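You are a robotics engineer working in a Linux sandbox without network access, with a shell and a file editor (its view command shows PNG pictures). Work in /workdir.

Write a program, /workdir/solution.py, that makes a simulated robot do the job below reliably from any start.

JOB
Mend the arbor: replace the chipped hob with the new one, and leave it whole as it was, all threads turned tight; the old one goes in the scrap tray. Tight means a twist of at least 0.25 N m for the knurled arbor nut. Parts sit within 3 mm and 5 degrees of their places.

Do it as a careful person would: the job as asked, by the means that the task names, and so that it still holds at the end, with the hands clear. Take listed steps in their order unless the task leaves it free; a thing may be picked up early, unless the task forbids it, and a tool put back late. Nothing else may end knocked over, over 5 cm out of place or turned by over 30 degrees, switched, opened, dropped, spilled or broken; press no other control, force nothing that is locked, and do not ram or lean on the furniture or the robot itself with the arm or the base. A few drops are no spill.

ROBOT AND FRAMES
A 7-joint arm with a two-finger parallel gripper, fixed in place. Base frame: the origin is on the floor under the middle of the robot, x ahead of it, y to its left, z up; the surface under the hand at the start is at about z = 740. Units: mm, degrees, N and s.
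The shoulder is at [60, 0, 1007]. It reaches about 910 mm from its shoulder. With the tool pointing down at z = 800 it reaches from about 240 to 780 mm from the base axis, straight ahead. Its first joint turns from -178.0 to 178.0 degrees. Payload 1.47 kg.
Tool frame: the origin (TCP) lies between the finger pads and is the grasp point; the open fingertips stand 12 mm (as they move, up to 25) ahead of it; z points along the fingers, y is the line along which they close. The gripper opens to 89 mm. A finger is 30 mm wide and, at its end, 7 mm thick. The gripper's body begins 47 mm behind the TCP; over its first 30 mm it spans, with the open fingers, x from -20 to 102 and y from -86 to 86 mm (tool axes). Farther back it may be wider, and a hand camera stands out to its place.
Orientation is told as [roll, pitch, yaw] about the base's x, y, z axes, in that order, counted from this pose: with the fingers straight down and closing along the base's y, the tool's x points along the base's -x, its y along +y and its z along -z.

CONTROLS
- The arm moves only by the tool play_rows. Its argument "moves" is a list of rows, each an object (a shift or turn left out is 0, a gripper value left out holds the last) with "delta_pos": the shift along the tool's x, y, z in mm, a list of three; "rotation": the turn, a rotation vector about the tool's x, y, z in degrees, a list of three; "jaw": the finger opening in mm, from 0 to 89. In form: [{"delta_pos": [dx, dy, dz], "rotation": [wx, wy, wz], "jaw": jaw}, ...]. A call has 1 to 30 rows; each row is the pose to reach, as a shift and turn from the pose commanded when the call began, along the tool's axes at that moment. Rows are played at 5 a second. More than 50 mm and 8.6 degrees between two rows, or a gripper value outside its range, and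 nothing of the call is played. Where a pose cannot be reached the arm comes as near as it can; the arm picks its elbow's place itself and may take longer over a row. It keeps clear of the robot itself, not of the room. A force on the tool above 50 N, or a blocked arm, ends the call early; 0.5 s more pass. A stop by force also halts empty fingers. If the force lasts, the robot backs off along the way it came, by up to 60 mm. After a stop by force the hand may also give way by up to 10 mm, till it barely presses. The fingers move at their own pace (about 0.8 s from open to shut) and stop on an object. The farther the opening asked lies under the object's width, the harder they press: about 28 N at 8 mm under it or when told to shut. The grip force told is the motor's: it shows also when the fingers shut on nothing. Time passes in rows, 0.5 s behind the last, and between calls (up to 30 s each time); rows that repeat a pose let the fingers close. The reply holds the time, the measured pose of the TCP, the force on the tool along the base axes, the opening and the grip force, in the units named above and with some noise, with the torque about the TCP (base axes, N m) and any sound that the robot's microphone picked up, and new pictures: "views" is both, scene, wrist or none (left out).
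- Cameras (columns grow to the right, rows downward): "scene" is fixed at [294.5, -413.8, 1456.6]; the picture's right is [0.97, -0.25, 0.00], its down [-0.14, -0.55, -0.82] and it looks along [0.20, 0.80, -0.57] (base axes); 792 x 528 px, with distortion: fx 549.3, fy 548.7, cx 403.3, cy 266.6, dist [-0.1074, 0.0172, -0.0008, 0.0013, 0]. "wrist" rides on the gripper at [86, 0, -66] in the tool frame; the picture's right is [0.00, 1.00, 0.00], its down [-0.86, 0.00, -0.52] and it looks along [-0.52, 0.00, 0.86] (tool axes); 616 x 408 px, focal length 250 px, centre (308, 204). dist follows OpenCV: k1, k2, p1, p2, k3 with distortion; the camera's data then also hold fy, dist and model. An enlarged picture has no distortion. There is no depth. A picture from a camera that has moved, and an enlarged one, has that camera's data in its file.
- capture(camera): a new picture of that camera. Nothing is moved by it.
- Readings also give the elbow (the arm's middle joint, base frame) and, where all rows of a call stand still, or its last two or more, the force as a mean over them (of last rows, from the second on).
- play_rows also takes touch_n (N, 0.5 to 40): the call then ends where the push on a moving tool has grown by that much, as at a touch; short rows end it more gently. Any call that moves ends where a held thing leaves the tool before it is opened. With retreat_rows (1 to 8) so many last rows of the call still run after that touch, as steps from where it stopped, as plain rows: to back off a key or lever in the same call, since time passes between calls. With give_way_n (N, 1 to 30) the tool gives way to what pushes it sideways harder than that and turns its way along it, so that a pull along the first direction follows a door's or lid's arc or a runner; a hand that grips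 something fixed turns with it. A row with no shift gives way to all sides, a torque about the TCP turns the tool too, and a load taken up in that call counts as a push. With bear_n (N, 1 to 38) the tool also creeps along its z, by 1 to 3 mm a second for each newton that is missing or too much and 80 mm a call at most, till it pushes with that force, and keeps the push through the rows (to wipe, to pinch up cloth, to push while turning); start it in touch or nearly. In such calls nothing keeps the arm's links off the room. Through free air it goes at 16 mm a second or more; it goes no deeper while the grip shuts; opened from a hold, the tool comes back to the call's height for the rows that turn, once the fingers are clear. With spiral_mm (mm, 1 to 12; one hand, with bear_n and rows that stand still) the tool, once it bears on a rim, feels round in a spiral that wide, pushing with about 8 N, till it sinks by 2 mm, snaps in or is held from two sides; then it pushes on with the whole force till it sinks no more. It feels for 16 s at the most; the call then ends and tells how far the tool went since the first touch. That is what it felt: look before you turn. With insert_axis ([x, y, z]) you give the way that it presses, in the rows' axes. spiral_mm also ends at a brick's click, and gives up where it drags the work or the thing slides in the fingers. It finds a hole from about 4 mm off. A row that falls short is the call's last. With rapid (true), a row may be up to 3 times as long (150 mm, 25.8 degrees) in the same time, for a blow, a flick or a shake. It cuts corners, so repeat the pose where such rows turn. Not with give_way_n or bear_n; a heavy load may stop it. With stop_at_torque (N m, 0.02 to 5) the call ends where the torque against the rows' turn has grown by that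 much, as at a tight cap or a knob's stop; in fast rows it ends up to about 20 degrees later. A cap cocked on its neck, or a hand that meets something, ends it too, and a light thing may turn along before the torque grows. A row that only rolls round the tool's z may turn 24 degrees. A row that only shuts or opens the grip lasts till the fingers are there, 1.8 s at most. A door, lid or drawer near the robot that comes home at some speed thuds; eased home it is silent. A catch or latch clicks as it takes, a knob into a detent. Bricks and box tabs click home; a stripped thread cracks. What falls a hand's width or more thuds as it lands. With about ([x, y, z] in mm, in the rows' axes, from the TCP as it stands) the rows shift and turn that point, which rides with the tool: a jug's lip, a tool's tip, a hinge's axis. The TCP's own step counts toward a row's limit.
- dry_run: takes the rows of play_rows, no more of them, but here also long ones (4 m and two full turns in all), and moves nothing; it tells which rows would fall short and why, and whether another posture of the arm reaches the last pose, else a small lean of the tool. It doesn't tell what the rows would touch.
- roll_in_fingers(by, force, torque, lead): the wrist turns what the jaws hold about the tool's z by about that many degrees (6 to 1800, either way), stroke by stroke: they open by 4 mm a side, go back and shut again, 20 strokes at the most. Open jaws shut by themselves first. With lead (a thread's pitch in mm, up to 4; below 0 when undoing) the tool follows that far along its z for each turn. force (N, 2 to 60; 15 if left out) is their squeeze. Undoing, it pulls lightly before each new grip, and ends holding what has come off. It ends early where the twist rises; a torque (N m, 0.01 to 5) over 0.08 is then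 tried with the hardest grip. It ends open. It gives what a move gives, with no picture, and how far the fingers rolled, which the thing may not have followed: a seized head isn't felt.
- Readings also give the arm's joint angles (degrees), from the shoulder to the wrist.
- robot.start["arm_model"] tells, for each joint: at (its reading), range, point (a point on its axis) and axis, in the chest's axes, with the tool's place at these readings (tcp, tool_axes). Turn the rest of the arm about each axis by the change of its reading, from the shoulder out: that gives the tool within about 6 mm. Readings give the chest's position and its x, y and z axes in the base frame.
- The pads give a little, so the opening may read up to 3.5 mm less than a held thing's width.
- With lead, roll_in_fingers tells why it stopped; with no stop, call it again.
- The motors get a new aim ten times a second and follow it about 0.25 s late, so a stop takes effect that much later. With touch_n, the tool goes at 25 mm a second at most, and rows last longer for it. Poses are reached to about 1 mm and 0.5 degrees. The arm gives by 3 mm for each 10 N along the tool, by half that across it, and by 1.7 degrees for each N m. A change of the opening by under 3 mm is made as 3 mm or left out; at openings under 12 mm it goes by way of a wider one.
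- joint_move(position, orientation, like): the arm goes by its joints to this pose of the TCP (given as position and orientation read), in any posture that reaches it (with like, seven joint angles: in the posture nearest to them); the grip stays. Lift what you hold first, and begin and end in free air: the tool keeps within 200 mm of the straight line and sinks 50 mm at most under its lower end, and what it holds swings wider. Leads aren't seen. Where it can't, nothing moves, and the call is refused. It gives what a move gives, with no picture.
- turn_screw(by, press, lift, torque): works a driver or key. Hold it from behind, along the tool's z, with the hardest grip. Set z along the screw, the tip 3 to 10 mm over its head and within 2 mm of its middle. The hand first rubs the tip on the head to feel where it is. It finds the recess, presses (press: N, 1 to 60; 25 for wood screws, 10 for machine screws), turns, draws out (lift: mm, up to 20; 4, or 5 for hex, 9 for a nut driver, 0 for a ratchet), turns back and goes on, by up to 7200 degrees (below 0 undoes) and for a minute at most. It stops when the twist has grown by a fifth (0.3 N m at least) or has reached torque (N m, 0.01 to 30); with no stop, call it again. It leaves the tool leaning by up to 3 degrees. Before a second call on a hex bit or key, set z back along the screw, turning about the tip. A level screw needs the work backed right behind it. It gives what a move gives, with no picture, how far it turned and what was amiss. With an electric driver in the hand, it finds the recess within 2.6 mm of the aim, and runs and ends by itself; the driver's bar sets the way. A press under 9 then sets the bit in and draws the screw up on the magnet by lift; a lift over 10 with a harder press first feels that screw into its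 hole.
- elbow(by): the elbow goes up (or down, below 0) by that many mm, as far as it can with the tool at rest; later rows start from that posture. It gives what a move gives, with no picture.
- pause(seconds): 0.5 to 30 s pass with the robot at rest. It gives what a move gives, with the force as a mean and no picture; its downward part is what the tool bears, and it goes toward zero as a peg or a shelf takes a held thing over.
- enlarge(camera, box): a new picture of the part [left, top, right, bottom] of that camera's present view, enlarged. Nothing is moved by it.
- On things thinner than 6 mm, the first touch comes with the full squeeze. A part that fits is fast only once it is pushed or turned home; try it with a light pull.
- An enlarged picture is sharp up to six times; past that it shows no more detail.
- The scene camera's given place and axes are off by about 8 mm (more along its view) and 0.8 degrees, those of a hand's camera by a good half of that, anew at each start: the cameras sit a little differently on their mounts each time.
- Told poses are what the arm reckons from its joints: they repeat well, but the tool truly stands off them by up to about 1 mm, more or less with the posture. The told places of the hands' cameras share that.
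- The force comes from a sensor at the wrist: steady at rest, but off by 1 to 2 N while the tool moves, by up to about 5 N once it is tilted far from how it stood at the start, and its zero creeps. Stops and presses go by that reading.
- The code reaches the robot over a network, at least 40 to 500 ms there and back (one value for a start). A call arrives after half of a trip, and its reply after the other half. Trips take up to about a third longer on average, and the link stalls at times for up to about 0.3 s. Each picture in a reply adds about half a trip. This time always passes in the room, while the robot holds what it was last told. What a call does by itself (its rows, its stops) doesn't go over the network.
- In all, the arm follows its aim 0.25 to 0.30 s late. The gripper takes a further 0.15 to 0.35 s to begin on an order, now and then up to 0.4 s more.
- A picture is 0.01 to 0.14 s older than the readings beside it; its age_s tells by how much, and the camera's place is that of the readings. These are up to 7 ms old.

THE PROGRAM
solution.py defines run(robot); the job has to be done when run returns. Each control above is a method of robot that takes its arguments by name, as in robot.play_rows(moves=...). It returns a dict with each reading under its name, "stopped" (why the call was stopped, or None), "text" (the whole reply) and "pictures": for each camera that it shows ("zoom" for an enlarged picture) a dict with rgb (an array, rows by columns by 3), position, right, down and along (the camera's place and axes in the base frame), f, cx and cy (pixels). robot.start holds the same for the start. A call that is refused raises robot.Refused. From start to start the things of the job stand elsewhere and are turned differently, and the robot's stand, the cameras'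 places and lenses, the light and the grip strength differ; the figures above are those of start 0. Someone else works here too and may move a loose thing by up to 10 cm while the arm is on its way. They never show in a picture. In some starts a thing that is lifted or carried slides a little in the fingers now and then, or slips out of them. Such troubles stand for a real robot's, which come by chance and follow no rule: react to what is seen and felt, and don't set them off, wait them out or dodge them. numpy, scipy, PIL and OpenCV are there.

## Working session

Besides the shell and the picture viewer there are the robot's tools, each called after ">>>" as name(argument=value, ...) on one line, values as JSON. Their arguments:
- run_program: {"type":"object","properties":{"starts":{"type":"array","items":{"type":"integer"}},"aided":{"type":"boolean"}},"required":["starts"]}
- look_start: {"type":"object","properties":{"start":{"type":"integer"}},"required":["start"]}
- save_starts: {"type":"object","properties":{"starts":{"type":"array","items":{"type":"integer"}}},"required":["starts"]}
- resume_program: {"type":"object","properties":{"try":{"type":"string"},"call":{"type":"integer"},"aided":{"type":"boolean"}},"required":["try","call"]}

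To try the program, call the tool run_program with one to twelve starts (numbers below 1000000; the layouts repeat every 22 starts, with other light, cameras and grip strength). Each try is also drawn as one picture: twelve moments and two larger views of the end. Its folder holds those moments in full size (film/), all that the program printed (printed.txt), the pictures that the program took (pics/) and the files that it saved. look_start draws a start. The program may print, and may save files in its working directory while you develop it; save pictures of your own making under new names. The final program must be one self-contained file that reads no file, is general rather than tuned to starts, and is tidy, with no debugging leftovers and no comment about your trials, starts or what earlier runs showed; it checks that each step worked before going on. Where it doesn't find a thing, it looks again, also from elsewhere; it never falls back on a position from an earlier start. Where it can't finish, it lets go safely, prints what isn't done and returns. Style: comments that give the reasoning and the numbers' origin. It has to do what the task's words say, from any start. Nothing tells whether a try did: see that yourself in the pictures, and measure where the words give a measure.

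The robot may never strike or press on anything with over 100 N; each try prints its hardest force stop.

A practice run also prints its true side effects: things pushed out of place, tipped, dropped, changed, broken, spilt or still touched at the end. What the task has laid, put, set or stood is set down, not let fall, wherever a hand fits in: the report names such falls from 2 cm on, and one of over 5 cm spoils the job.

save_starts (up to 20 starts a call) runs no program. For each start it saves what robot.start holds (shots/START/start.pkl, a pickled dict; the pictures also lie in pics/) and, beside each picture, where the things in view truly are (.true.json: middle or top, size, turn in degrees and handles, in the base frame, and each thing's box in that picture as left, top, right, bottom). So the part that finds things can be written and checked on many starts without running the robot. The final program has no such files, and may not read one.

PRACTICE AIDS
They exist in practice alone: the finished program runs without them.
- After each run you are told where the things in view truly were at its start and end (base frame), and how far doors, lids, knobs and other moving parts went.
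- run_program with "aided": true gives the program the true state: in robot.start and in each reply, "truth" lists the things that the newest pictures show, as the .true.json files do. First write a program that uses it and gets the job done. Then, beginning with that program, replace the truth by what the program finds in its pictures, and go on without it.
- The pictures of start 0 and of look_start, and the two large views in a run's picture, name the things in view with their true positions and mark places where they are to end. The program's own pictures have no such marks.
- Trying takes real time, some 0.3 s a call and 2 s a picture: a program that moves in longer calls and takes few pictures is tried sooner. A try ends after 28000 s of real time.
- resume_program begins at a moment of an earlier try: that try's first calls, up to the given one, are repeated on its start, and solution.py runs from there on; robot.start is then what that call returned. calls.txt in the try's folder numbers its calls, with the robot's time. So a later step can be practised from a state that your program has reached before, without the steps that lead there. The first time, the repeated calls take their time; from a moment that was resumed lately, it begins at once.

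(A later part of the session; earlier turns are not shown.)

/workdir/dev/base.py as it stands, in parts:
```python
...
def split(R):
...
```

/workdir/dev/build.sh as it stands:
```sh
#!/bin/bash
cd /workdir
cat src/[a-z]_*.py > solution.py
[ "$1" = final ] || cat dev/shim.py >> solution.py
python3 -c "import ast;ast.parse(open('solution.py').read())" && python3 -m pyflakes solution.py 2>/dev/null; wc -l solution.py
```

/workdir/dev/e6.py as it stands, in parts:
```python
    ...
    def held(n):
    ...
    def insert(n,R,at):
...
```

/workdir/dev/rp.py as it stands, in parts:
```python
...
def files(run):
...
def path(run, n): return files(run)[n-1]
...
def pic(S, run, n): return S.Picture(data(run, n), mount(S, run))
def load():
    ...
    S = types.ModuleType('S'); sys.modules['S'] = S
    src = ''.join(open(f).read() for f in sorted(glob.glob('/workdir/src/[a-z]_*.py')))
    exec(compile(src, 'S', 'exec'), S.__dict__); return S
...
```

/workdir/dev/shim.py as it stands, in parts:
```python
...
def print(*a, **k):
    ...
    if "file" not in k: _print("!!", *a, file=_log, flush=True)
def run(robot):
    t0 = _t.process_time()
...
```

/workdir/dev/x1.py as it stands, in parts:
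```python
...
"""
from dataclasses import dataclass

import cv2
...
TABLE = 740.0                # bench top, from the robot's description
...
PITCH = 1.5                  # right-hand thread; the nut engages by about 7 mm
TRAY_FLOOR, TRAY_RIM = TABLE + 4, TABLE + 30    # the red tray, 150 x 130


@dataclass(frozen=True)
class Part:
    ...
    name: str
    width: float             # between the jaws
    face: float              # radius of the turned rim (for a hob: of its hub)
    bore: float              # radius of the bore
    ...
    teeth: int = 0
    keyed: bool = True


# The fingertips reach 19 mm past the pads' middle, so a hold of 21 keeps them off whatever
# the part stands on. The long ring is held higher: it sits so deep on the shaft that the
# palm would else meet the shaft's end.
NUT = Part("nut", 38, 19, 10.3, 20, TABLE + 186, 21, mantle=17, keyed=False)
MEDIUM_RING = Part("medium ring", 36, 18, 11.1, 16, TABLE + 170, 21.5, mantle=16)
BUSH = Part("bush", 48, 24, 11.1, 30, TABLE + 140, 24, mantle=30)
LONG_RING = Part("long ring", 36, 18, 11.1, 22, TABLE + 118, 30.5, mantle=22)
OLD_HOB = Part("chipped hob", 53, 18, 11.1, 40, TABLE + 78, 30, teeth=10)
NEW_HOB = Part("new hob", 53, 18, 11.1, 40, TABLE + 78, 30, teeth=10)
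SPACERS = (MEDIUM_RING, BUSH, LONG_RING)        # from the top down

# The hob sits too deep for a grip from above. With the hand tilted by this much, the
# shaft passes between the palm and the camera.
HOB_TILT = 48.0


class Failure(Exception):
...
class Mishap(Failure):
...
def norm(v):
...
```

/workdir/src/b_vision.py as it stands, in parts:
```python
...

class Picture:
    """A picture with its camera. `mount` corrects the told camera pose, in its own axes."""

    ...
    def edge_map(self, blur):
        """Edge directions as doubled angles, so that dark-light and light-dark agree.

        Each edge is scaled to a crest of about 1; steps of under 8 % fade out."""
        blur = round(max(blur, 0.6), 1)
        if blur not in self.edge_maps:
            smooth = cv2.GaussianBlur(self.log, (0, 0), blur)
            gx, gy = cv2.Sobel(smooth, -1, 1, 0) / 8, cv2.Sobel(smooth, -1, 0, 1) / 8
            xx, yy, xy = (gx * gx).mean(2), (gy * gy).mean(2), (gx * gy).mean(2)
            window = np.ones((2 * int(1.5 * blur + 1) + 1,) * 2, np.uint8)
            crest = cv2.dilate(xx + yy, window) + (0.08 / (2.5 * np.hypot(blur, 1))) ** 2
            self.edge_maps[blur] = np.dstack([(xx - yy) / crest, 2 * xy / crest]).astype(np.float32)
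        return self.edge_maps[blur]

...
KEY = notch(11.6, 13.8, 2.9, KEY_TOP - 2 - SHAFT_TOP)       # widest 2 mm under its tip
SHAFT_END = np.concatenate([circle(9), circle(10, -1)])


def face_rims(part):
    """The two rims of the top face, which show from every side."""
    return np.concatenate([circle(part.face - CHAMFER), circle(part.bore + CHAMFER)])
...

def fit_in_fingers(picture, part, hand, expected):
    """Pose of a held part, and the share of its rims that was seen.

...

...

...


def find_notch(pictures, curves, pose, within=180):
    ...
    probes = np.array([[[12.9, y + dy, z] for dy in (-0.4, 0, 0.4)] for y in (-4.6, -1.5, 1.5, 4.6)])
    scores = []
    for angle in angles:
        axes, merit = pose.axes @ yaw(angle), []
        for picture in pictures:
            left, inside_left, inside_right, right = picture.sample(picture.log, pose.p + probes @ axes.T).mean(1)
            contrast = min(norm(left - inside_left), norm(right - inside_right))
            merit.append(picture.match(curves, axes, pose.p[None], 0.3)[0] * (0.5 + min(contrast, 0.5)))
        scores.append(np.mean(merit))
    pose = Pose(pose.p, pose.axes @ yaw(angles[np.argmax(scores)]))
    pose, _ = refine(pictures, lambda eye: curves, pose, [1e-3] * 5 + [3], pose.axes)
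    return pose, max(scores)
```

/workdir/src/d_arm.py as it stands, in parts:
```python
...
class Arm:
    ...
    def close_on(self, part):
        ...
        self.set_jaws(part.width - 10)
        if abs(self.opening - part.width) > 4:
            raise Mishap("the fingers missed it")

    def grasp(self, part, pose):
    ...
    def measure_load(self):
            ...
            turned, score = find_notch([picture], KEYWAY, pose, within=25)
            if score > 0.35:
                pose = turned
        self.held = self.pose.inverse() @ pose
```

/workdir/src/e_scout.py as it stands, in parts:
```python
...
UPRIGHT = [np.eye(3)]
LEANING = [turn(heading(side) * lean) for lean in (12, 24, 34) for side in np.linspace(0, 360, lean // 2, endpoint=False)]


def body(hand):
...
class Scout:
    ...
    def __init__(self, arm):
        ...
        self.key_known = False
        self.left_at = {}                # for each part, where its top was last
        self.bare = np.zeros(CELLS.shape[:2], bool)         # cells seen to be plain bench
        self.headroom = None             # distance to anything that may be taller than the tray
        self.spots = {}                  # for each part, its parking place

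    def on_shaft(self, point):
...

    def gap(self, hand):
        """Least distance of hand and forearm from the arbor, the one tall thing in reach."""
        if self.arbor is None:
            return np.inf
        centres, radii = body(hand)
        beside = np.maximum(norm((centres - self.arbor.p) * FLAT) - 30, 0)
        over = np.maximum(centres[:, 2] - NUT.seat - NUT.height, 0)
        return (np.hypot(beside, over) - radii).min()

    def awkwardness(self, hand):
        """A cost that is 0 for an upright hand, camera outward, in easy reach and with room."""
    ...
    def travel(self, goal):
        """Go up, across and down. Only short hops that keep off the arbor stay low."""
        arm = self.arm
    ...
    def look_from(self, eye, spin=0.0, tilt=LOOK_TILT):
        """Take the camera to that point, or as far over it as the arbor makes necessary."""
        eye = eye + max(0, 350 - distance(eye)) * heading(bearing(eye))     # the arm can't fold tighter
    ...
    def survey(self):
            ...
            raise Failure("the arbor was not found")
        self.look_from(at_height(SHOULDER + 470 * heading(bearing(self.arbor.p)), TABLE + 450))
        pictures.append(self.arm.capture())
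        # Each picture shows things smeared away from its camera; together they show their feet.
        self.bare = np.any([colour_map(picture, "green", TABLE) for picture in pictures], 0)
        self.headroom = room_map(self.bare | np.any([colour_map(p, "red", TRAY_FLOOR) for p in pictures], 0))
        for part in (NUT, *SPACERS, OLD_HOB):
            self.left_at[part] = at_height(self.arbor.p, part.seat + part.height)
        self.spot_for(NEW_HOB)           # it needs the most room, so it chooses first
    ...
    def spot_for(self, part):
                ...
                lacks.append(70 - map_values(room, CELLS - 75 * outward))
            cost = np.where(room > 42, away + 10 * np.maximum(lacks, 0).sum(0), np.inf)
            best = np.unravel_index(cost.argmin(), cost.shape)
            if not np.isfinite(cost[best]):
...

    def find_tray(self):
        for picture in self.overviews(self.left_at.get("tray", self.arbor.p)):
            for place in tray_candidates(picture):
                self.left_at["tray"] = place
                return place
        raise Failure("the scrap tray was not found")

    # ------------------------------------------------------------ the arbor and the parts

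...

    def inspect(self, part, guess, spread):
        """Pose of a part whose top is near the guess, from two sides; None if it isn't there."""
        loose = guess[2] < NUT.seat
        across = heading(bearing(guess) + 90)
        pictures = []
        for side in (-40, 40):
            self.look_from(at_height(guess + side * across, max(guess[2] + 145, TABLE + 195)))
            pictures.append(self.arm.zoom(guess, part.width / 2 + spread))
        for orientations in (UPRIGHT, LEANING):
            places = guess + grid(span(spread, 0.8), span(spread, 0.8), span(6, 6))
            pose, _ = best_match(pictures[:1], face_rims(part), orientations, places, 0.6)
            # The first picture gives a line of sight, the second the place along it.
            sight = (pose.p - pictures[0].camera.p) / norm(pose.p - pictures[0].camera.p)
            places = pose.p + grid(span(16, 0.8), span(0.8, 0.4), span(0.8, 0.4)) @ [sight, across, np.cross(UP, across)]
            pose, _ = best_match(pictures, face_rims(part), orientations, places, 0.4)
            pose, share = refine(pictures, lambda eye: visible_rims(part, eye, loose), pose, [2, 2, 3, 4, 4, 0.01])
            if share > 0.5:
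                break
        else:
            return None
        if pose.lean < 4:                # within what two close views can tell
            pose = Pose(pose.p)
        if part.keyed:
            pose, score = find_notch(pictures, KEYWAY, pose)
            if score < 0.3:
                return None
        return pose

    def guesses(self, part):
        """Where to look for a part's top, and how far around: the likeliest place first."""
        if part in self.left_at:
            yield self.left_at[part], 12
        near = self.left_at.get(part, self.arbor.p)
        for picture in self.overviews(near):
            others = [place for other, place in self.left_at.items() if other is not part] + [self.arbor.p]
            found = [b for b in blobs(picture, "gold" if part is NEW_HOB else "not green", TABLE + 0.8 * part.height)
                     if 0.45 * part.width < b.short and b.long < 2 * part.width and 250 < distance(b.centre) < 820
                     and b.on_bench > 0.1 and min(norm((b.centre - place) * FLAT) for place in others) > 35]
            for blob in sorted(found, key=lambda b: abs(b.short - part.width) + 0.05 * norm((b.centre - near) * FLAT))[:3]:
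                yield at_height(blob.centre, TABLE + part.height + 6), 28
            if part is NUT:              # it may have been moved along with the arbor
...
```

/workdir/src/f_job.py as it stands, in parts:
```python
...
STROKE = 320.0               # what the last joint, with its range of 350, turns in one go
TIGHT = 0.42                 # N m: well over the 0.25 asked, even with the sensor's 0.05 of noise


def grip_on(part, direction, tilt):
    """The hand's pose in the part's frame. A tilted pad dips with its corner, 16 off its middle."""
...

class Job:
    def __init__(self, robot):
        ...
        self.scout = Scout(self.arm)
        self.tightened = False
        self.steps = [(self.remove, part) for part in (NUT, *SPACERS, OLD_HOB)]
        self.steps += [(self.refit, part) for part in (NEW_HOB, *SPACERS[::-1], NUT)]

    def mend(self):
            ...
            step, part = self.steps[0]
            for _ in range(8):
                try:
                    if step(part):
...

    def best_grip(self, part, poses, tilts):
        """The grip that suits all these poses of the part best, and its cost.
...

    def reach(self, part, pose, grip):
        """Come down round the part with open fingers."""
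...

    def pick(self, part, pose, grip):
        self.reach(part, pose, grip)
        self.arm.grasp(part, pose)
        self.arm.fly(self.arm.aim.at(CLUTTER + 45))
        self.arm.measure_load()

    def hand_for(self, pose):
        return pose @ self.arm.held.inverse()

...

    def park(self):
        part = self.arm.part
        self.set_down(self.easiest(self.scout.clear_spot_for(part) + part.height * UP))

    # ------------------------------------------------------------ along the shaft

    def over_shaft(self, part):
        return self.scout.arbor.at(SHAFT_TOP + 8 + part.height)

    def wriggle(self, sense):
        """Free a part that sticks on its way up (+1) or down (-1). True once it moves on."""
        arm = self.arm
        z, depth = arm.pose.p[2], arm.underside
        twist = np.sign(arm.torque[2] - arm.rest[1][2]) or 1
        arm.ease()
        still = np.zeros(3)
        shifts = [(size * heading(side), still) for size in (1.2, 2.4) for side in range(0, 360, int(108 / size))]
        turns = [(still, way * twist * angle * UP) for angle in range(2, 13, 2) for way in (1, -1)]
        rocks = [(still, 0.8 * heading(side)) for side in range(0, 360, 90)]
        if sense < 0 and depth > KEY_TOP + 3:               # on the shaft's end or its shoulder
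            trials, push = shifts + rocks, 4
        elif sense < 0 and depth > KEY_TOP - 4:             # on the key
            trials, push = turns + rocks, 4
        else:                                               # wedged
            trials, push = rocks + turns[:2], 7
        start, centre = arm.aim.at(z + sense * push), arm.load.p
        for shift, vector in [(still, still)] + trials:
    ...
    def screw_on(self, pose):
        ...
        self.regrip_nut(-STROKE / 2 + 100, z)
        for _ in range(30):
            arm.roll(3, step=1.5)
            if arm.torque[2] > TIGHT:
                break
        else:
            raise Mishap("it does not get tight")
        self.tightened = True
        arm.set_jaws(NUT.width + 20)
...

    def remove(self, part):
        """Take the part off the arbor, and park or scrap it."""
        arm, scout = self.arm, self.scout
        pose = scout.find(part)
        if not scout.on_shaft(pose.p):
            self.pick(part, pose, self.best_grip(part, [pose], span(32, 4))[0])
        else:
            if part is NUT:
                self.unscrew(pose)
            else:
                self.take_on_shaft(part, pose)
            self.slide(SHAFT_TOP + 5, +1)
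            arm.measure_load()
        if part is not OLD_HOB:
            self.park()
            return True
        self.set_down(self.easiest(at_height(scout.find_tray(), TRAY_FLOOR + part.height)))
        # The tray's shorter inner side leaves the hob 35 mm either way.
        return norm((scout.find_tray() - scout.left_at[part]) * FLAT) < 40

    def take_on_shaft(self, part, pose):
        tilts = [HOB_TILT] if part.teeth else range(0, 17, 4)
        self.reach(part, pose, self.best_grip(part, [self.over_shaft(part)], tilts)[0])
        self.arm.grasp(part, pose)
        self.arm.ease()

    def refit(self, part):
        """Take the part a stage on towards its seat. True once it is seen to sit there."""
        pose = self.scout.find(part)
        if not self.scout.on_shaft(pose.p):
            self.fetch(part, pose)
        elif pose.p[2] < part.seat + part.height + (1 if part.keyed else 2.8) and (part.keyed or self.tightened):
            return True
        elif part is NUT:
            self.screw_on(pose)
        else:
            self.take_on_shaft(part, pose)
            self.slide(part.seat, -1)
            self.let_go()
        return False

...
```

View /tmp/m1.png

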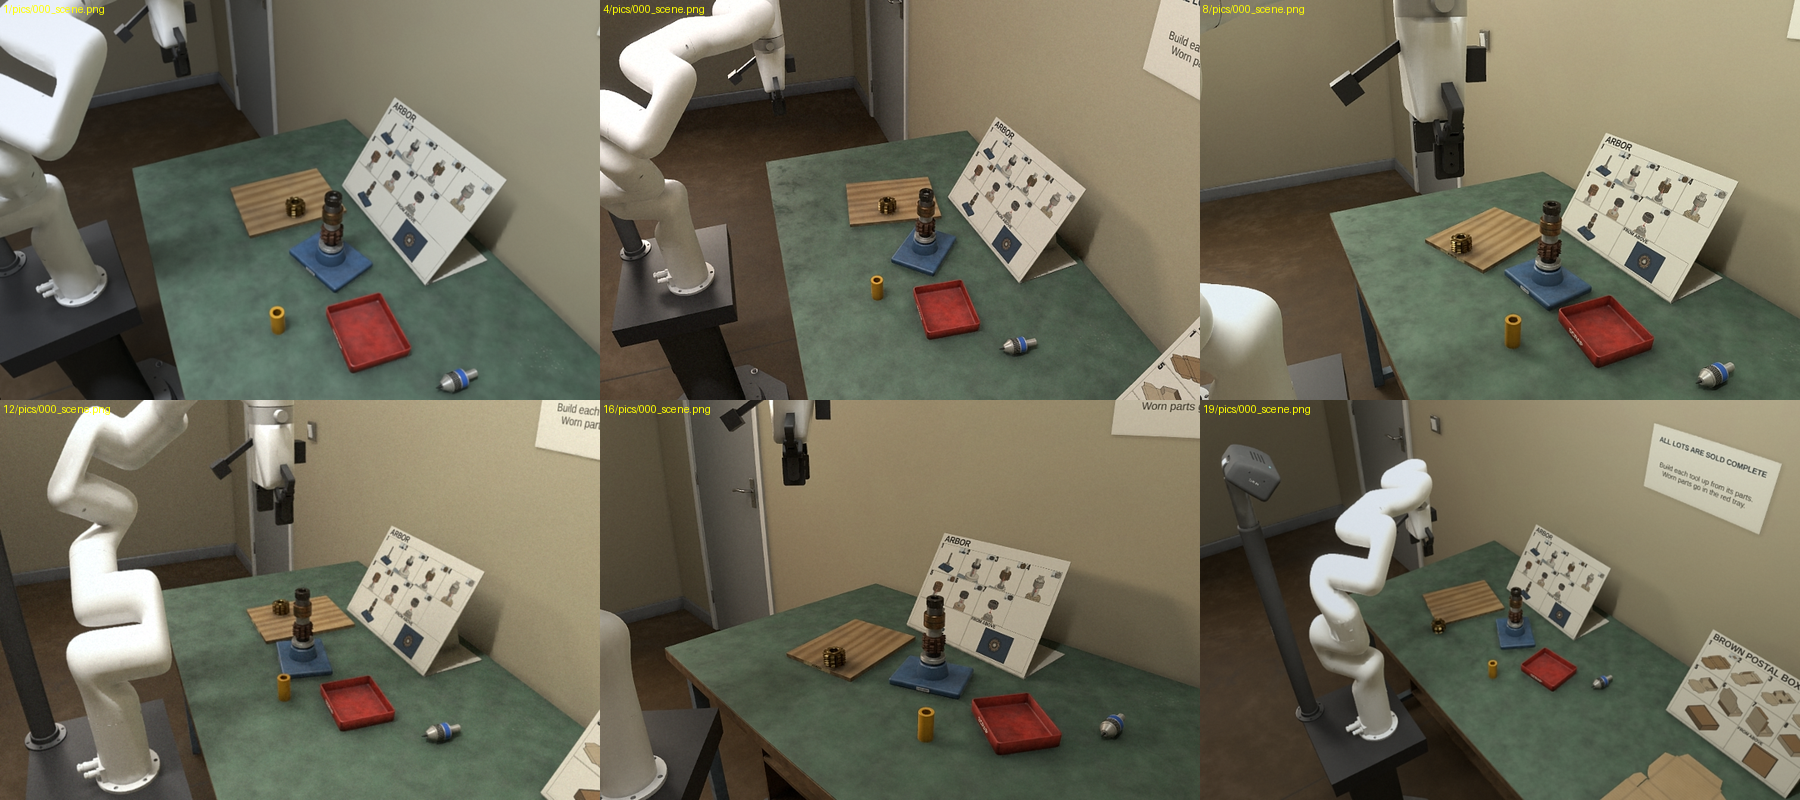

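```bash
cd /workdir; cp -r src src_014; python3 - <<'EOF'
import re
def sub(f, a, b, n=1):
    s=open(f).read(); assert s.count(a)>=1, (f,a); assert n==0 or s.count(a)==n,(f,a,s.count(a)); open(f,'w').write(s.replace(a,b))
A,B,C,D,E,F=['src/'+x+'.py' for x in 'a_head b_vision c_colour d_arm e_scout f_job'.split()]

# ---- head
sub(A,'from dataclasses import dataclass\n','from dataclasses import dataclass, field, replace\n')
sub(A,'''    width: float             # between the jaws
''','''    width: float = field(compare=False)     # between the jaws, as it is usually held
''')
sub(A,'''    keyed: bool = True

''','''    keyed: bool = True

    def middle(self, pose):
        return pose @ (-self.height / 2 * UP)

    def end_for_end(self, pose):
        """The part where it is, but with its frame in the other face."""
        return pose @ Pose(-self.height * UP, turn([180, 0, 0]))

    def depth(self, axis):
        """How far under its middle it reaches when its axis points that way."""
        return self.height / 2 * abs(axis[2]) + self.face * norm(axis * FLAT)

    @property
    def grip_directions(self):
        """A hob has flats for the pads only across opposite teeth, which begin at its keyway."""
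        return range(0, 360, 360 // self.teeth if self.teeth else 8)

''')
sub(A,'''TRAY_FLOOR, TRAY_RIM = TABLE + 4, TABLE + 30    # the red tray, 150 x 130
''','''TRAY_FLOOR, TRAY_RIM = TABLE + 4, TABLE + 30    # the red tray, 150 x 130
LEAFLET_TOP = TABLE + 300    # the instructions on their stand, behind the arbor
''')

# ---- vision
sub(B,'''            smooth = cv2.GaussianBlur(self.log, (0, 0), blur)
            gx, gy = cv2.Sobel(smooth, -1, 1, 0) / 8, cv2.Sobel(smooth, -1, 0, 1) / 8
            xx, yy, xy = (gx * gx).mean(2), (gy * gy).mean(2), (gx * gy).mean(2)
            window = np.ones((2 * int(1.5 * blur + 1) + 1,) * 2, np.uint8)
            crest = cv2.dilate(xx + yy, window) + (0.08 / (2.5 * np.hypot(blur, 1))) ** 2
            self.edge_maps[blur] = np.dstack([(xx - yy) / crest, 2 * xy / crest]).astype(np.float32)
''','''            edges, strength = doubled_slopes(cv2.GaussianBlur(self.log, (0, 0), blur))
            window = np.ones((2 * int(1.5 * blur + 1) + 1,) * 2, np.uint8)
            crest = cv2.dilate(strength, window) + (0.08 / (2.5 * np.hypot(blur, 1))) ** 2
            self.edge_maps[blur] = (edges / crest[..., None]).astype(np.float32)
''')
sub(B,'''        """Edge directions as doubled angles, so that dark-light and light-dark agree.

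        Each edge is scaled to a crest of about 1; steps of under 8 % fade out."""
''','''        """Edge directions, each edge scaled to a crest of about 1. Steps of under 8 % fade out."""
''')
sub(B,'''class Picture:
''','''def doubled_slopes(image):
    """Squared slopes with doubled angles, so that dark-light and light-dark agree; and their size."""
    gx, gy = cv2.Sobel(image, -1, 1, 0) / 8, cv2.Sobel(image, -1, 0, 1) / 8
    xx, yy, xy = (gx * gx).mean(2), (gy * gy).mean(2), (gx * gy).mean(2)
    return np.dstack([xx - yy, 2 * xy]), xx + yy


class Picture:
''')
sub(B,'''SHAFT_END = np.concatenate([circle(9), circle(10, -1)])
''','''SHAFT_END = np.concatenate([circle(9), circle(10, -1)])
# Seen from above, a tooth's back falls off counter-clockwise from its cutting edge.
TEETH = np.concatenate([np.array([[[28 - 0.31 * y, y, -7], [-0.3, 0.95, 0]] for y in range(1, 9)]) @ yaw(angle).T
                        for angle in range(0, 360, 36)])
''')
sub(B,'''def fit_in_fingers(''','''def score(pictures, curves, pose, blur):
    return best_match(pictures, curves, [pose.axes], pose.p[None], blur)[1]


def fit_from_two_sides(pictures, part, orientations, guess, spread):
    """Pose of a part whose top face is near the guess, and the share of its rims that was seen."""
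    places = guess + grid(span(spread, 0.8), span(spread, 0.8), span(6, 6))
    pose, _ = best_match(pictures[:1], face_rims(part), orientations, places, 0.6)
    # The first picture gives a line of sight, the second the place along it.
    camera = pictures[0].camera
    sight = (pose.p - camera.p) / norm(pose.p - camera.p)
    places = pose.p + grid(span(18, 0.8), span(0.8, 0.4), span(0.8, 0.4)) @ [sight, *camera.axes.T[:2]]
    pose, _ = best_match(pictures, face_rims(part), orientations, places, 0.4)
    loose = guess[2] < NUT.seat
    return refine(pictures, lambda eye: visible_rims(part, eye, loose), pose, [2, 2, 3, 4, 4, 0.01], pose.axes)


def fit_in_fingers(''')
sub(B,'''    return pose, max(scores)''','''    return pose, max(merits)''')
sub(B,'''    scores = []
    for angle in angles:
        axes, merit = pose.axes @ yaw(angle), []
''','''    merits = []
    for angle in angles:
        axes, merit = pose.axes @ yaw(angle), 0
''')
sub(B,'''            merit.append(picture.match(curves, axes, pose.p[None], 0.3)[0] * (0.5 + min(contrast, 0.5)))
        scores.append(np.mean(merit))
    pose = Pose(pose.p, pose.axes @ yaw(angles[np.argmax(scores)]))
''','''            merit += picture.match(curves, axes, pose.p[None], 0.3)[0] * (0.5 + min(contrast, 0.5))
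        merits.append(merit / len(pictures))
    pose = Pose(pose.p, pose.axes @ yaw(angles[np.argmax(merits)]))
''')
sub(B,'def score(pictures','def fitness(pictures')
EOF
cat > src/c_colour.py <<'EOF'
# ---------------------------------------------------------------- maps of the bench

CELL = 4.0
CELLS = np.stack(np.meshgrid(np.arange(-300, 1100, CELL), np.arange(-1000, 1000, CELL), [0.0], indexing="ij"), -1)[:, :, 0]


def tints(picture):
    """Logarithms of red and of blue over green, which don't depend on the brightness.

    They are counted from those of the green bench top, to cancel the light's cast."""
    smooth = cv2.GaussianBlur(picture.log, (0, 0), 0.8)
    tint = smooth[..., [0, 2]] - smooth[..., [1]]
    bench = (tint[..., 0] < -0.08) & (tint[..., 1] < 0) & (smooth.mean(2) > 3.5)
    return np.ascontiguousarray(tint - (np.median(tint[bench], 0) if bench.sum() > 500 else 0))


def colour_map(picture, colour, z):
    """Which cells of the level plane at height z show that colour."""
    red, blue = np.moveaxis(tints(picture), 2, 0)
    brightness = picture.log.mean(2)
    mask = {"green": (np.abs(red) < 0.14) & (np.abs(blue) < 0.15),
            "white": (np.abs(red - 0.2) < 0.1) & (np.abs(blue - 0.05) < 0.15) & (brightness > 4.5),
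            "blue": (blue > 0.27) & (red < 0.15),
            "red": (red > 0.75) & (blue > -0.1)}[colour] & (brightness > 3.2)
    return picture.sample(mask.astype(np.float32), CELLS + z * UP) > 0.5


def ground_map(picture, part, pose):
    """Which cells show the colour of what the part stands on: bench, board, plate or tray."""
    foot = part.middle(pose) - part.depth(pose.axes[:, 2]) * UP
    tint = picture.sample(tints(picture), CELLS + foot[2] * UP)
    around = np.abs(norm((CELLS - foot) * FLAT) - part.width / 2 - 9) < 5
    return norm(tint - np.median(tint[around], 0)) < 0.15


def is_gold(pictures, pose):
    """Whether a hob has the new one's coating. Counted from red towards yellow, its hue
    is about 48 degrees, and the old one's brown 10. Glints are white, and left out."""
    points = pose @ np.array([circle(radius)[:, 0] for radius in (15.5, 17, 19)])
    tint = np.concatenate([picture.sample(tints(picture), points) for picture in pictures])
    light = np.concatenate([picture.sample(picture.log, points).max(2) for picture in pictures])
    red, blue = np.median(tint[light <= np.median(light)], 0)
    return azimuth([red, -blue]) > 28


def disc(diameter):
    return cv2.getStructuringElement(cv2.MORPH_ELLIPSE, (int(diameter / CELL) | 1,) * 2)


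def tidied(mask, holes, specks):
    mask = cv2.morphologyEx(mask.astype(np.uint8), cv2.MORPH_CLOSE, disc(holes))
    return cv2.morphologyEx(mask, cv2.MORPH_OPEN, disc(specks))


def room_map(mask):
    """For each cell, how far it is to the nearest one outside the mask; specks don't count."""
    return np.minimum(cv2.distanceTransform(tidied(mask, 12, 0), cv2.DIST_L2, 5), 1000) * CELL


def map_values(values, points):
    index = np.clip(np.rint((points - CELLS[0, 0])[..., :2] / CELL).astype(int), 0, np.array(values.shape) - 1)
    return values[index[..., 0], index[..., 1]]


@dataclass
class Blob:
    pose: Pose               # of the smallest rectangle round it
    sides: np.ndarray
    area: float
    on_bench: float          # share of green in its surroundings

    def holds(self, point, margin):
        return (np.abs(self.pose.inverse() @ point)[:2] < self.sides / 2 - margin).all()


def blobs(picture, colour, z):
    """Patches of a colour, taken to lie at height z."""
    green = colour_map(picture, "green", z)
    count, labels = cv2.connectedComponents(tidied(colour_map(picture, colour, z), 12, 12))
    found = []
    for label in range(1, count):
        patch = (labels == label).astype(np.uint8)
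        centre, sides, angle = cv2.minAreaRect(CELLS[patch > 0][:, :2].astype(np.float32))
        around = cv2.dilate(patch, disc(80)) > cv2.dilate(patch, disc(24))
        found.append(Blob(Pose(at_height(centre, z), yaw(angle)), np.array(sides) + CELL, patch.sum() * CELL ** 2,
                          green[around].mean() if around.any() else 0))
    return found


def arbor_candidates(picture):
    """Places that look like the arbor's foot plate, the likeliest first.

    The leaflet's blue drawing lies on white, and blue furniture beyond the bench."""
    found = [b for b in blobs(picture, "blue", BASE_TOP)
             if 5000 < b.area and max(b.sides) < 300 and b.on_bench > 0.3 and 300 < norm(b.pose.p[:2]) < 900]
    return [b.pose.p for b in sorted(found, key=lambda b: -b.area * b.on_bench)]


def tray_candidates(picture):
    """Patches that look like the whole of the tray; a part of it would give a wrong middle."""
    found = [b for b in blobs(picture, "red", TRAY_RIM) if 115 < min(b.sides) and max(b.sides) < 200 and b.area > 12000]
    return sorted(found, key=lambda b: -b.area)


def part_candidates(picture, z):
    """Places of small things at height z, whatever they stand on, each with its strength.

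    Round them strong edges run in all directions; along a border they run in one. The
    bench's mottling and the board's grain stay under a slope of 0.09 to the pixel."""
    edges, size = doubled_slopes(picture.log)
    edges = edges / (size[..., None] + 0.09 ** 2)
    edges *= norm(edges)[..., None]
    blur = 12 * picture.focal[0] / (picture.camera.p[2] - z)
    roundness = cv2.GaussianBlur(norm(edges), (0, 0), blur) - norm(cv2.GaussianBlur(edges, (0, 0), blur))
    strength = picture.sample(roundness, CELLS + z * UP)
    peaks = (strength == cv2.dilate(strength, disc(44))) & (strength > 0.08)
    return list(zip(CELLS[peaks] + z * UP, strength[peaks]))


EOF
python3 - <<'EOF'
def sub(f, a, b, n=1):
    s=open(f).read(); assert s.count(a)>=1, (f,a); assert n==0 or s.count(a)==n,(f,a,s.count(a)); open(f,'w').write(s.replace(a,b))
def between(f, a, b, new):
    s=open(f).read(); i=s.index(a); j=s.index(b,i) if b else len(s); open(f,'w').write(s[:i]+new+s[j:])
A,B,C,D,E,F=['/workdir/src/'+x+'.py' for x in 'a_head b_vision c_colour d_arm e_scout f_job'.split()]
# ---- arm
sub(D,'''        if abs(self.opening - part.width) > 4:
            raise Mishap("the fingers missed it")
''','''        if not -4 < self.opening - part.width < 5:          # a hob's teeth stand 3 over its flats
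            raise Mishap("the fingers missed it")
''')
sub(D,'''            if score > 0.35:
                pose = turned
''','''            if score > 0.35:             # the keyway is read to 3 degrees
                twist = turn_vector(turned.axes @ pose.axes.T)
                pose = turned if norm(twist) > 4 else pose.turned(twist / 2, pose.p)
''')
# ---- scout
sub(E,'''LEANING = [turn(heading(side) * lean) for lean in (12, 24, 34) for side in np.linspace(0, 360, lean // 2, endpoint=False)]
''','''LEANING = [turn(heading(side) * lean) for lean in (12, 24, 34) for side in np.linspace(0, 360, lean // 2, endpoint=False)]
LYING = [yaw(side) @ turn([0, lean, 0]) for side in span(24, 6) for lean in (50, 70, 90)]      # facing x
''')
sub(E,'''        self.left_at = {}                # for each part, where its top was last
''','''        self.tray = None
        self.left_at = {}                # for each part, where its top was last
''')
sub(E,'''        self.spots = {}                  # for each part, its parking place
''','''        self.off_leaflet = None          # distance to the leaflet
        self.spots = {}                  # for each part, its parking place
        self.surroundings = []           # wide pictures from the last close look
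''')
between(E,'    def gap(self','    def awkwardness','''    def gap(self, hand):
        """Least distance of hand and forearm from the two tall things, arbor and leaflet."""
        if self.off_leaflet is None:
            return np.inf
        centres, radii = body(hand)
        beside = [np.maximum(norm((centres - self.arbor.p) * FLAT) - 30, 0), map_values(self.off_leaflet, centres)]
        over = np.maximum(centres[:, 2] - [[NUT.seat + NUT.height], [LEAFLET_TOP]], 0)
        return (np.hypot(beside, over) - radii).min()

''')
sub(E,'''or as far over it as the arbor makes necessary."""''','''or as far over it as tall things make necessary."""''')
sub(E,'''Only short hops that keep off the arbor stay low."""''','''Only short hops that keep off tall things stay low."""''')
sub(E,'''        self.look_from(at_height(SHOULDER + 470 * heading(bearing(self.arbor.p)), TABLE + 450))
        pictures.append(self.arm.capture())
''','''        for out, tilt in ((distance(self.arbor.p), 45), (470, LOOK_TILT)):
            self.look_from(at_height(SHOULDER + out * heading(bearing(self.arbor.p)), TABLE + 450), tilt=tilt)
            pictures.append(self.arm.capture())
''')
sub(E,'''        for part in (NUT, *SPACERS, OLD_HOB):
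            self.left_at[part]''','''        paper = np.any([colour_map(picture, "white", TABLE) for picture in pictures[1:]], 0) & ~self.bare
        self.off_leaflet = room_map(tidied(paper, 24, 90) == 0)
        for part in (NUT, *SPACERS, OLD_HOB):
            self.left_at[part]''')
sub(E,'''            cost = np.where(room > 42, away + 10 * np.maximum(lacks, 0).sum(0), np.inf)
''','''            cost = np.where(room > 42, away - np.minimum(room, 90) + 10 * np.maximum(lacks, 0).sum(0), np.inf)
''')
between(E,'    def find_tray','    # ------------------------------------------------------------ the arbor and','''    def find_tray(self):
        for picture in self.overviews(self.tray.pose.p if self.tray else self.arbor.p):
            for self.tray in tray_candidates(picture):
                return self.tray
        raise Failure("the scrap tray was not found")

''')
between(E,'    def inspect(self',None,'''    def inspect(self, part, guess, spread):
        """Pose of a part that stands with its top near the guess; None if it isn't there."""
        pictures, self.surroundings = [], []
        for side in (-40, 40):
            self.look_from(at_height(guess + side * heading(bearing(guess) + 90), max(guess[2] + 145, TABLE + 195)))
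            pictures.append(self.arm.zoom(guess, part.width / 2 + spread))
            self.surroundings.append(self.arm.capture())
        fits = [fit_from_two_sides(pictures, part, UPRIGHT, guess, spread)]
        if fits[0][1] < 0.7:
            fits.append(fit_from_two_sides(pictures, part, LEANING, guess, spread))
        pose, share = max(fits, key=lambda fit: fit[1])
        if share < 0.43:                 # wrong things reach 0.4, a hob in dull light only 0.5
            return None
        if pose.lean < 4:                # within what two close views can tell
            pose = Pose(pose.p)
        return self.identify(part, pose, pictures)

    def identify(self, part, pose, pictures):
        """The pose with its keyway and its right end up; None if it is another part.

        The bores are all alike, and the hobs' hubs are as wide as the rings."""
        if part.keyed:
            pose, score = find_notch(pictures, KEYWAY, pose)
            if score < 0.3:
                return None
        as_made, mirrored = (fitness(pictures, TEETH * [1, side, 1], pose, 0.8) for side in (1, -1))
        if (max(as_made, mirrored) > 0.2) != bool(part.teeth):
            return None
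        if not part.teeth:
            return pose if fitness(pictures, circle(part.face - CHAMFER / 2), pose, 0.4) > 0.15 else None
        if is_gold(self.surroundings, pose) != (part is NEW_HOB):
            return None
        return part.end_for_end(pose) if part is NEW_HOB and mirrored > as_made else pose

    def inspect_lying(self, part, guess):
        """Pose of a part that lies on its side near the guess; None if it isn't there.

        The end that faces away from the robot is taken for the top."""
        middle = at_height(guess, TABLE + part.width / 2 + 5)
        sides, pictures, fits = bearing(middle) + span(135, 45), [], []
        for side in sides:
            eye = at_height(middle + 145 * heading(side), TABLE + 190)
            self.look_from(eye, side - bearing(eye), tilt=-8)
            pictures.append(self.arm.zoom(middle, part.width / 2 + 26))
        for i, side in enumerate((sides[1:] + sides[:-1]) / 2):
            fits.append(fit_from_two_sides(pictures[i:i + 2], part, [yaw(side) @ axes for axes in LYING],
                                           middle + part.height / 2 * heading(side), 22))
        pose, share = max(fits, key=lambda fit: fit[1])
        if share < 0.43:
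            return None
        return pose if pose.axes[:, 2] @ heading(bearing(middle)) > 0 else part.end_for_end(pose)

    def new_places(self, part, picture, near, known):
        """Small things in a wide picture that aren't known yet: strong and near ones first."""
        shaft = np.linspace(at_height(self.arbor.p, TABLE + 70), self.arbor.p, 12)
        found = []
        for place, strength in part_candidates(picture, TABLE + 0.7 * part.height):
            hidden = norm(picture.project(shaft) - picture.project(place)).min() * picture.pixel_size(place) < 30
            if (250 < distance(place) < 800 and map_values(self.off_leaflet, place) > 15 and not hidden
                    and all(norm((place - other) * FLAT) > 22 for other in known)):
                # Things are moved by 100 at most, and a fallen part bounces less far.
                away = norm((place - near) * FLAT) / (130 if part in self.left_at else 500)
                found.append((strength / (1 + away ** 2), at_height(place, TABLE + part.height + 6)))
        return [place for _, place in sorted(found, key=lambda entry: -entry[0])]

    def searches(self, part):
        """Look for a part in one place after the other, and yield what each look finds."""
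        near = self.left_at.get(part, self.arbor.p)
        if part in self.left_at:
            yield self.on_arbor(part) if part.keyed and self.on_shaft(near) else self.inspect(part, near, 12)
        known = [place for other, place in self.left_at.items() if other != part]
        for count, picture in enumerate(self.overviews(near)):
            for guess in self.new_places(part, picture, near, known)[:2]:
                known.append(guess)
                yield self.inspect(part, guess, 26)
                yield self.inspect_lying(part, guess)
            # It may have dropped back onto the shaft, or have been moved along with the arbor.
            if part is NUT:
                for place in arbor_candidates(picture):
                    yield self.inspect(part, at_height(place, NUT.seat + NUT.height + 3), 40)
            elif count == 0:
                yield self.on_arbor(part)

    def find(self, part):
        """Pose of the part, on the shaft or on the bench."""
        pose = next(filter(None, self.searches(part)), None)
        if pose is None:
            raise Failure(f"the {part.name} was not found")
        if part is NUT and pose.p[2] > SHAFT_TOP:
            self.arbor_is_at(Pose(pose.p, self.arbor.axes))
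        self.left_at[part] = pose.p
        return pose

    def ground_round(self, part, pose):
        """Where there is room for fingers beside a part that was just found."""
        return np.any([ground_map(picture, part, pose) for picture in self.surroundings], 0)


''')
# ---- job
between(F,'def grip_on','class Job','''# The hand's tilts for turning a part over. Past the first the camera comes too near the
# bench, past the second the flange. Gravity does the rest of the quarter turn.
TIP_FROM, TIP_TO = -14.0, 58.0


def grip_on(part, direction, tilt, aside=0):
    """The hand's pose in the part's frame. A tilted pad dips with its corner, 16 off its middle."""
    axes = hand_axes(direction, tilt)
    hold = part.hold + (0 if part.teeth else 16 * abs(np.sin(np.radians(tilt))))
    return Pose((hold - part.height) * UP + aside * heading(direction) - axes @ PADS, axes)


def shaft_tilts(part):
    return [HOB_TILT] if part.teeth else range(0, 17, 4)


def fingertips(part, hand):
    """The four outer corners of the fingers, open round the part."""
    return hand @ np.array([[x, y * (part.width / 2 + 18), 22] for x in (-15, 15) for y in (-1, 1)])


def tipping(part, pose, axes, tilt):
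    """How to take a fallen part with these tool axes and set it down at that tilt.

    Returns the hand's pose, and the hand's pose relative to a part that stands upright on
    the point where this one will touch down; as such it is carried. The pads come as near
    its middle as leaves the fingertips 2.5 over the ground, both before and after."""
    after, axis = hand_axes(0, tilt), axes.T @ pose.axes[:, 2]
    shifts, corners = grid(span(14, 1), [0], span(14, 1)), np.array([[-15, 0, 19], [15, 0, 19]])
    clearance = np.min([part.depth(a @ axis) + shifts @ a[2] + min(corners @ a[2]) for a in (axes, after)], 0)
    shift = shifts[np.argmin(norm(shifts) + 9 * np.maximum(2.5 - clearance, 0))] - PADS
    return (Pose(part.middle(pose) + axes @ shift, axes),
            Pose((part.depth(after @ axis) - part.height) * UP + after @ shift, after))


''')
sub(F,'''        self.tightened = False
''','''        self.tightened = False
        self.in_vain = []                # where the fingertips went since the last good pick
''')
sub(F,'for _ in range(8):\n                try','for _ in range(14):\n                try')
between(F,'    def best_grip','    def reach','''    def hindrance(self, part, hand, ground):
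        """A cost for what is in the open fingers' way, and for being near grips that failed."""
        lanes = grid(span(18, 6), [-1, 1], [6, 11, 16, 21])
        under = hand @ np.c_[lanes[:, 0], lanes[:, 1] * (part.width / 2 + lanes[:, 2]), np.full(len(lanes), 15)]
        tips = fingertips(part, hand)
        repeats = sum(np.exp(-(norm(tips[:, None] - failed) / 12) ** 2).sum() for failed in self.in_vain)
        return 80 * np.mean(~map_values(ground, under)) + 2 * max(0, TABLE + 1 - tips[:, 2].min()) + 8 * repeats

    def best_grip(self, part, poses, tilts):
        """The grip that suits all these poses of the part best, and its cost.

        On the bench it is taken in the first pose, a little off its middle if need be."""
        loose = not self.scout.on_shaft(poses[0].p)
        ground = self.scout.ground_round(part, poses[0]) if loose else None

        def rated(direction, tilt, aside):
            grip = grip_on(part, direction, tilt, aside)
            cost = sum(self.scout.awkwardness(pose @ grip) for pose in poses) + abs(aside) / 2
            return grip, cost + (self.hindrance(part, poses[0] @ grip, ground) if loose else 0)

        ways = grid(part.grip_directions, tilts, span(6, 6) if loose and not part.teeth else [0])
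        return min((rated(*way) for way in ways), key=lambda rating: rating[1])

''')
between(F,'    def pick(self','    def hand_for','''    def pick(self, part, pose, grip):
        self.in_vain.append(fingertips(part, pose @ grip))
        self.reach(part, pose, grip)
        self.arm.grasp(part, pose)
        self.in_vain.clear()
        self.arm.fly(self.arm.aim.at(CLUTTER + 45))

''')
sub(F,'''    def park(self):
        part = self.arm.part
        self.set_down(self.easiest(self.scout.clear_spot_for(part) + part.height * UP))
''','''    def park(self):
        """A tilted hand needs the room that is kept for the new hob."""
        part, tilted = self.arm.part, self.arm.held.lean < 145
        self.set_down(self.easiest(self.scout.clear_spot_for(NEW_HOB if tilted else part) + part.height * UP))

    def tip(self, part, pose):
        """Turn a fallen part a quarter on: from its head onto its side, or from there upright."""
        if pose.lean > 135:
            standing = part.end_for_end(pose).axes
            ways = [(part, standing @ hand_axes(direction, TIP_FROM), TIP_TO) for direction in part.grip_directions]
        else:
            side = azimuth(pose.axes[:, 2])
            ways = [(part, hand_axes(side, tilt), min(TIP_TO, tilt + pose.lean - 12)) for tilt in (TIP_FROM, 0, 15, 30)]
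            # If it has rolled against something, it is first taken away by its two faces.
            ways += [(replace(part, width=part.height), hand_axes(side + quarter, 0), 0) for quarter in (90, -90)]
        ground = self.scout.ground_round(part, pose)

        def cost(way):
            hand, _ = tipping(way[0], pose, *way[1:])
            return self.scout.awkwardness(hand) + self.hindrance(way[0], hand, ground) + 15 * (way[2] == 0)

        part, axes, tilt = min(ways, key=cost)
        hand, grip = tipping(part, pose, axes, tilt)
        self.pick(part, hand @ grip.inverse(), grip)
        self.park()
''')
sub(F,'''        for _ in range(30):
            arm.roll(3, step=1.5)
            if arm.torque[2] > TIGHT:
                break
        else:
            raise Mishap("it does not get tight")
''','''        twist = 0
        for _ in range(30):              # the pads hop over the knurl, so the peak counts
            arm.roll(3, step=1.5)
            twist = max(twist, arm.torque[2] - arm.rest[1][2])
            if twist > TIGHT:
                break
        if twist < TIGHT_ENOUGH:
            raise Mishap("it does not get tight")
''')
sub(F,'''TIGHT = 0.42                 # N m: well over the 0.25 asked, even with the sensor's 0.05 of noise
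''','''TIGHT = 0.42                 # N m aimed at, and what has to do if the pads slip sooner:
TIGHT_ENOUGH = 0.34          # still over the 0.25 asked, with the sensor's 0.05 of noise
''')
between(F,'    def remove(self','def run(robot)','''    def remove(self, part):
        """Take the part a stage on towards its parking place or the tray. True once it is there."""
        arm, scout = self.arm, self.scout
        pose = scout.find(part)
        if scout.on_shaft(pose.p):
            self.take_off(part, pose)
        elif part is OLD_HOB and scout.find_tray().holds(part.middle(pose), margin=18):
            return True
        elif pose.lean > 45:
            self.tip(part, pose)
            return False
        else:
            self.pick(part, pose, self.best_grip(part, [pose], span(32, 8))[0])
        arm.measure_load()
        if part is not OLD_HOB:
            self.park()
            return True
        self.set_down(self.easiest(at_height(scout.find_tray().pose.p, TRAY_FLOOR + part.height)))
        return scout.find_tray().holds(scout.left_at[part], margin=18)      # unless it was moved meanwhile

    def take_off(self, part, pose):
        if part is NUT:
            self.unscrew(pose)
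        else:
            self.reach(part, pose, self.best_grip(part, [self.over_shaft(part)], shaft_tilts(part))[0])
            self.arm.grasp(part, pose)
            self.arm.ease()
        self.slide(SHAFT_TOP + 5, +1)

    def refit(self, part):
        """Take the part a stage on towards its seat. True once it is seen to sit there."""
        pose = self.scout.find(part)
        if pose.lean > 45:
            self.tip(part, pose)
        elif not self.scout.on_shaft(pose.p):
            self.fetch(part, pose)
        elif pose.p[2] < part.seat + part.height + (1 if part.keyed else 2.8) and (part.keyed or self.tightened):
            return True
        elif part is NUT:
            self.screw_on(pose)
        else:                            # hung up, and there's no telling how its keyway stands
            self.take_off(part, pose)
            self.park()
        return False

    def fetch(self, part, pose):
        """Bring a part from the bench onto the shaft, or first to where it can be taken for that."""
        scout, goal = self.scout, self.over_shaft(part)
        if part is NUT:
            goal = Pose(goal.p, yaw(bearing(goal.p) - bearing(pose.p)) @ pose.axes)
        grip, cost = self.best_grip(part, [pose, goal], shaft_tilts(part))
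        parked = norm((pose.p - scout.spot_for(part)) * FLAT) < 20 and pose.lean < 2
        if part.teeth:
            ready = parked and max(abs(to_polar(place @ grip)[5]) for place in (pose, goal)) < 35
        else:
            ready = parked or cost < 15
        if ready:
            self.pick(part, pose, grip)
            self.put_on(NUT_START if part is NUT else part.seat)
        else:
            self.stage(part, pose)

    def stage(self, part, pose):
        """Take a part as it best can be, and stand it on its spot, turned as the shaft needs it."""
        scout = self.scout
        wanted, _ = self.best_grip(part, [self.over_shaft(part)], shaft_tilts(part))

        def staged(spot):
            return Pose(spot + part.height * UP, yaw(bearing(spot) - azimuth(wanted.axes[:, 0])))

        self.pick(part, pose, self.best_grip(part, [pose, staged(scout.spot_for(part))], span(32, 8))[0])
        self.arm.measure_load()
        self.set_down(staged(scout.clear_spot_for(part)))


''')
EOF
dev/build.sh
```

```text
1556 solution.py
```

```bash
cd /workdir; cat > dev/t_id4.py <<'EOF'
import sys, re, glob, pickle, time; sys.path.insert(0,'/workdir/dev')
import rp, numpy as np, cv2
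S = rp.load()
P={p.name:p for p in (S.NUT,*S.SPACERS,S.OLD_HOB,S.NEW_HOB)}
np.set_printoptions(precision=2,suppress=True,linewidth=200)
out={}
for d in sorted(glob.glob('runs/01[34]_*')):
    run=d.split('/')[1]; ks=[]
    for l in open(d+'/log.txt'):
        m=re.search(r'enlarge pic(\d+)',l)
        if m: ks.append(int(m.group(1)))
        m=re.match(r'\* inspect (.*?) \[(.*?)\] p\[(.*?)\] lean (\S+)',l)
        if m:
            name=m.group(1); s=P[name]; g,p=[np.array([float(x) for x in m.group(i).split()]) for i in (2,3)]
            pics=[rp.pic(S,run,k) for k in ks[-2:]]; t=time.time()
            pose,share=S.fit_from_two_sides(pics,s,S.LEANING if float(m.group(4))>5 else S.UPRIGHT,p+[3,2,1],6)
            if s.keyed: pose,_=S.find_notch(pics,S.KEYWAY,pose)
            a,b=(S.fitness(pics,S.TEETH*[1,k,1],pose,.8) for k in (1,-1))
            out.setdefault(name+('^' if p[2]>900 else ''),[]).append([share,a,b,a-b,S.fitness(pics,S.circle(s.face-.3),pose,.4),S.norm(pose.p-p)])
for name,v in out.items():
    v=np.array(v); print(name,len(v),'min',v.min(0),'max',v.max(0))
EOF
time python3 dev/t_id4.py
cat > dev/t_cand.py <<'EOF'
import sys, re, glob, pickle, time; sys.path.insert(0,'/workdir/dev')
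import rp, numpy as np, cv2
S = rp.load()
np.set_printoptions(precision=2,suppress=True,linewidth=200)
ims=[]
for d in sorted(glob.glob('runs/01[34]_*'))[:12]:
    run=d.split('/')[1]
    pics=[rp.pic(S,run,i+1) for i,f in enumerate(rp.files(run)) if 'wrist' in f][:12]
    bare=np.any([S.colour_map(p,'green',740) for p in pics[:2]],0)
    paper=np.any([S.colour_map(p,'white',740) for p in pics],0)&~bare
    t=S.tidied(paper,24,90)
    im=np.dstack([paper*120+t*135,bare*120,t*255]).astype(np.uint8)
    ims.append(im)
cv2.imwrite('/tmp/m.png',np.vstack([np.hstack(ims[i:i+4]) for i in (0,4,8)])[...,::-1])
EOF
python3 dev/t_cand.py
```

```text
nut^ 46 min [ 0.68 -0.    0.01 -0.05  0.32  0.03] max [0.92 0.13 0.12 0.06 0.52 0.24]
new hob 33 min [ 0.5   0.31 -0.    0.28  0.1   0.09] max [0.95 0.56 0.16 0.5  0.35 0.62]
long ring 15 min [ 0.62 -0.01 -0.01 -0.03  0.64  0.08] max [0.86 0.07 0.06 0.02 0.85 0.34]
bush 16 min [ 0.51  0.14  0.15 -0.06  0.58  0.02] max [0.92 0.24 0.29 0.01 0.78 0.34]
medium ring 16 min [ 0.65 -0.03 -0.01 -0.05  0.39  0.06] max [0.93 0.06 0.08 0.04 0.56 0.51]
nut 15 min [ 0.71 -0.01 -0.   -0.04  0.32  0.05] max [0.91 0.08 0.08 0.04 0.5  0.66]
real	0m43.624s
user	0m39.446s
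sys	0m0.970s
```

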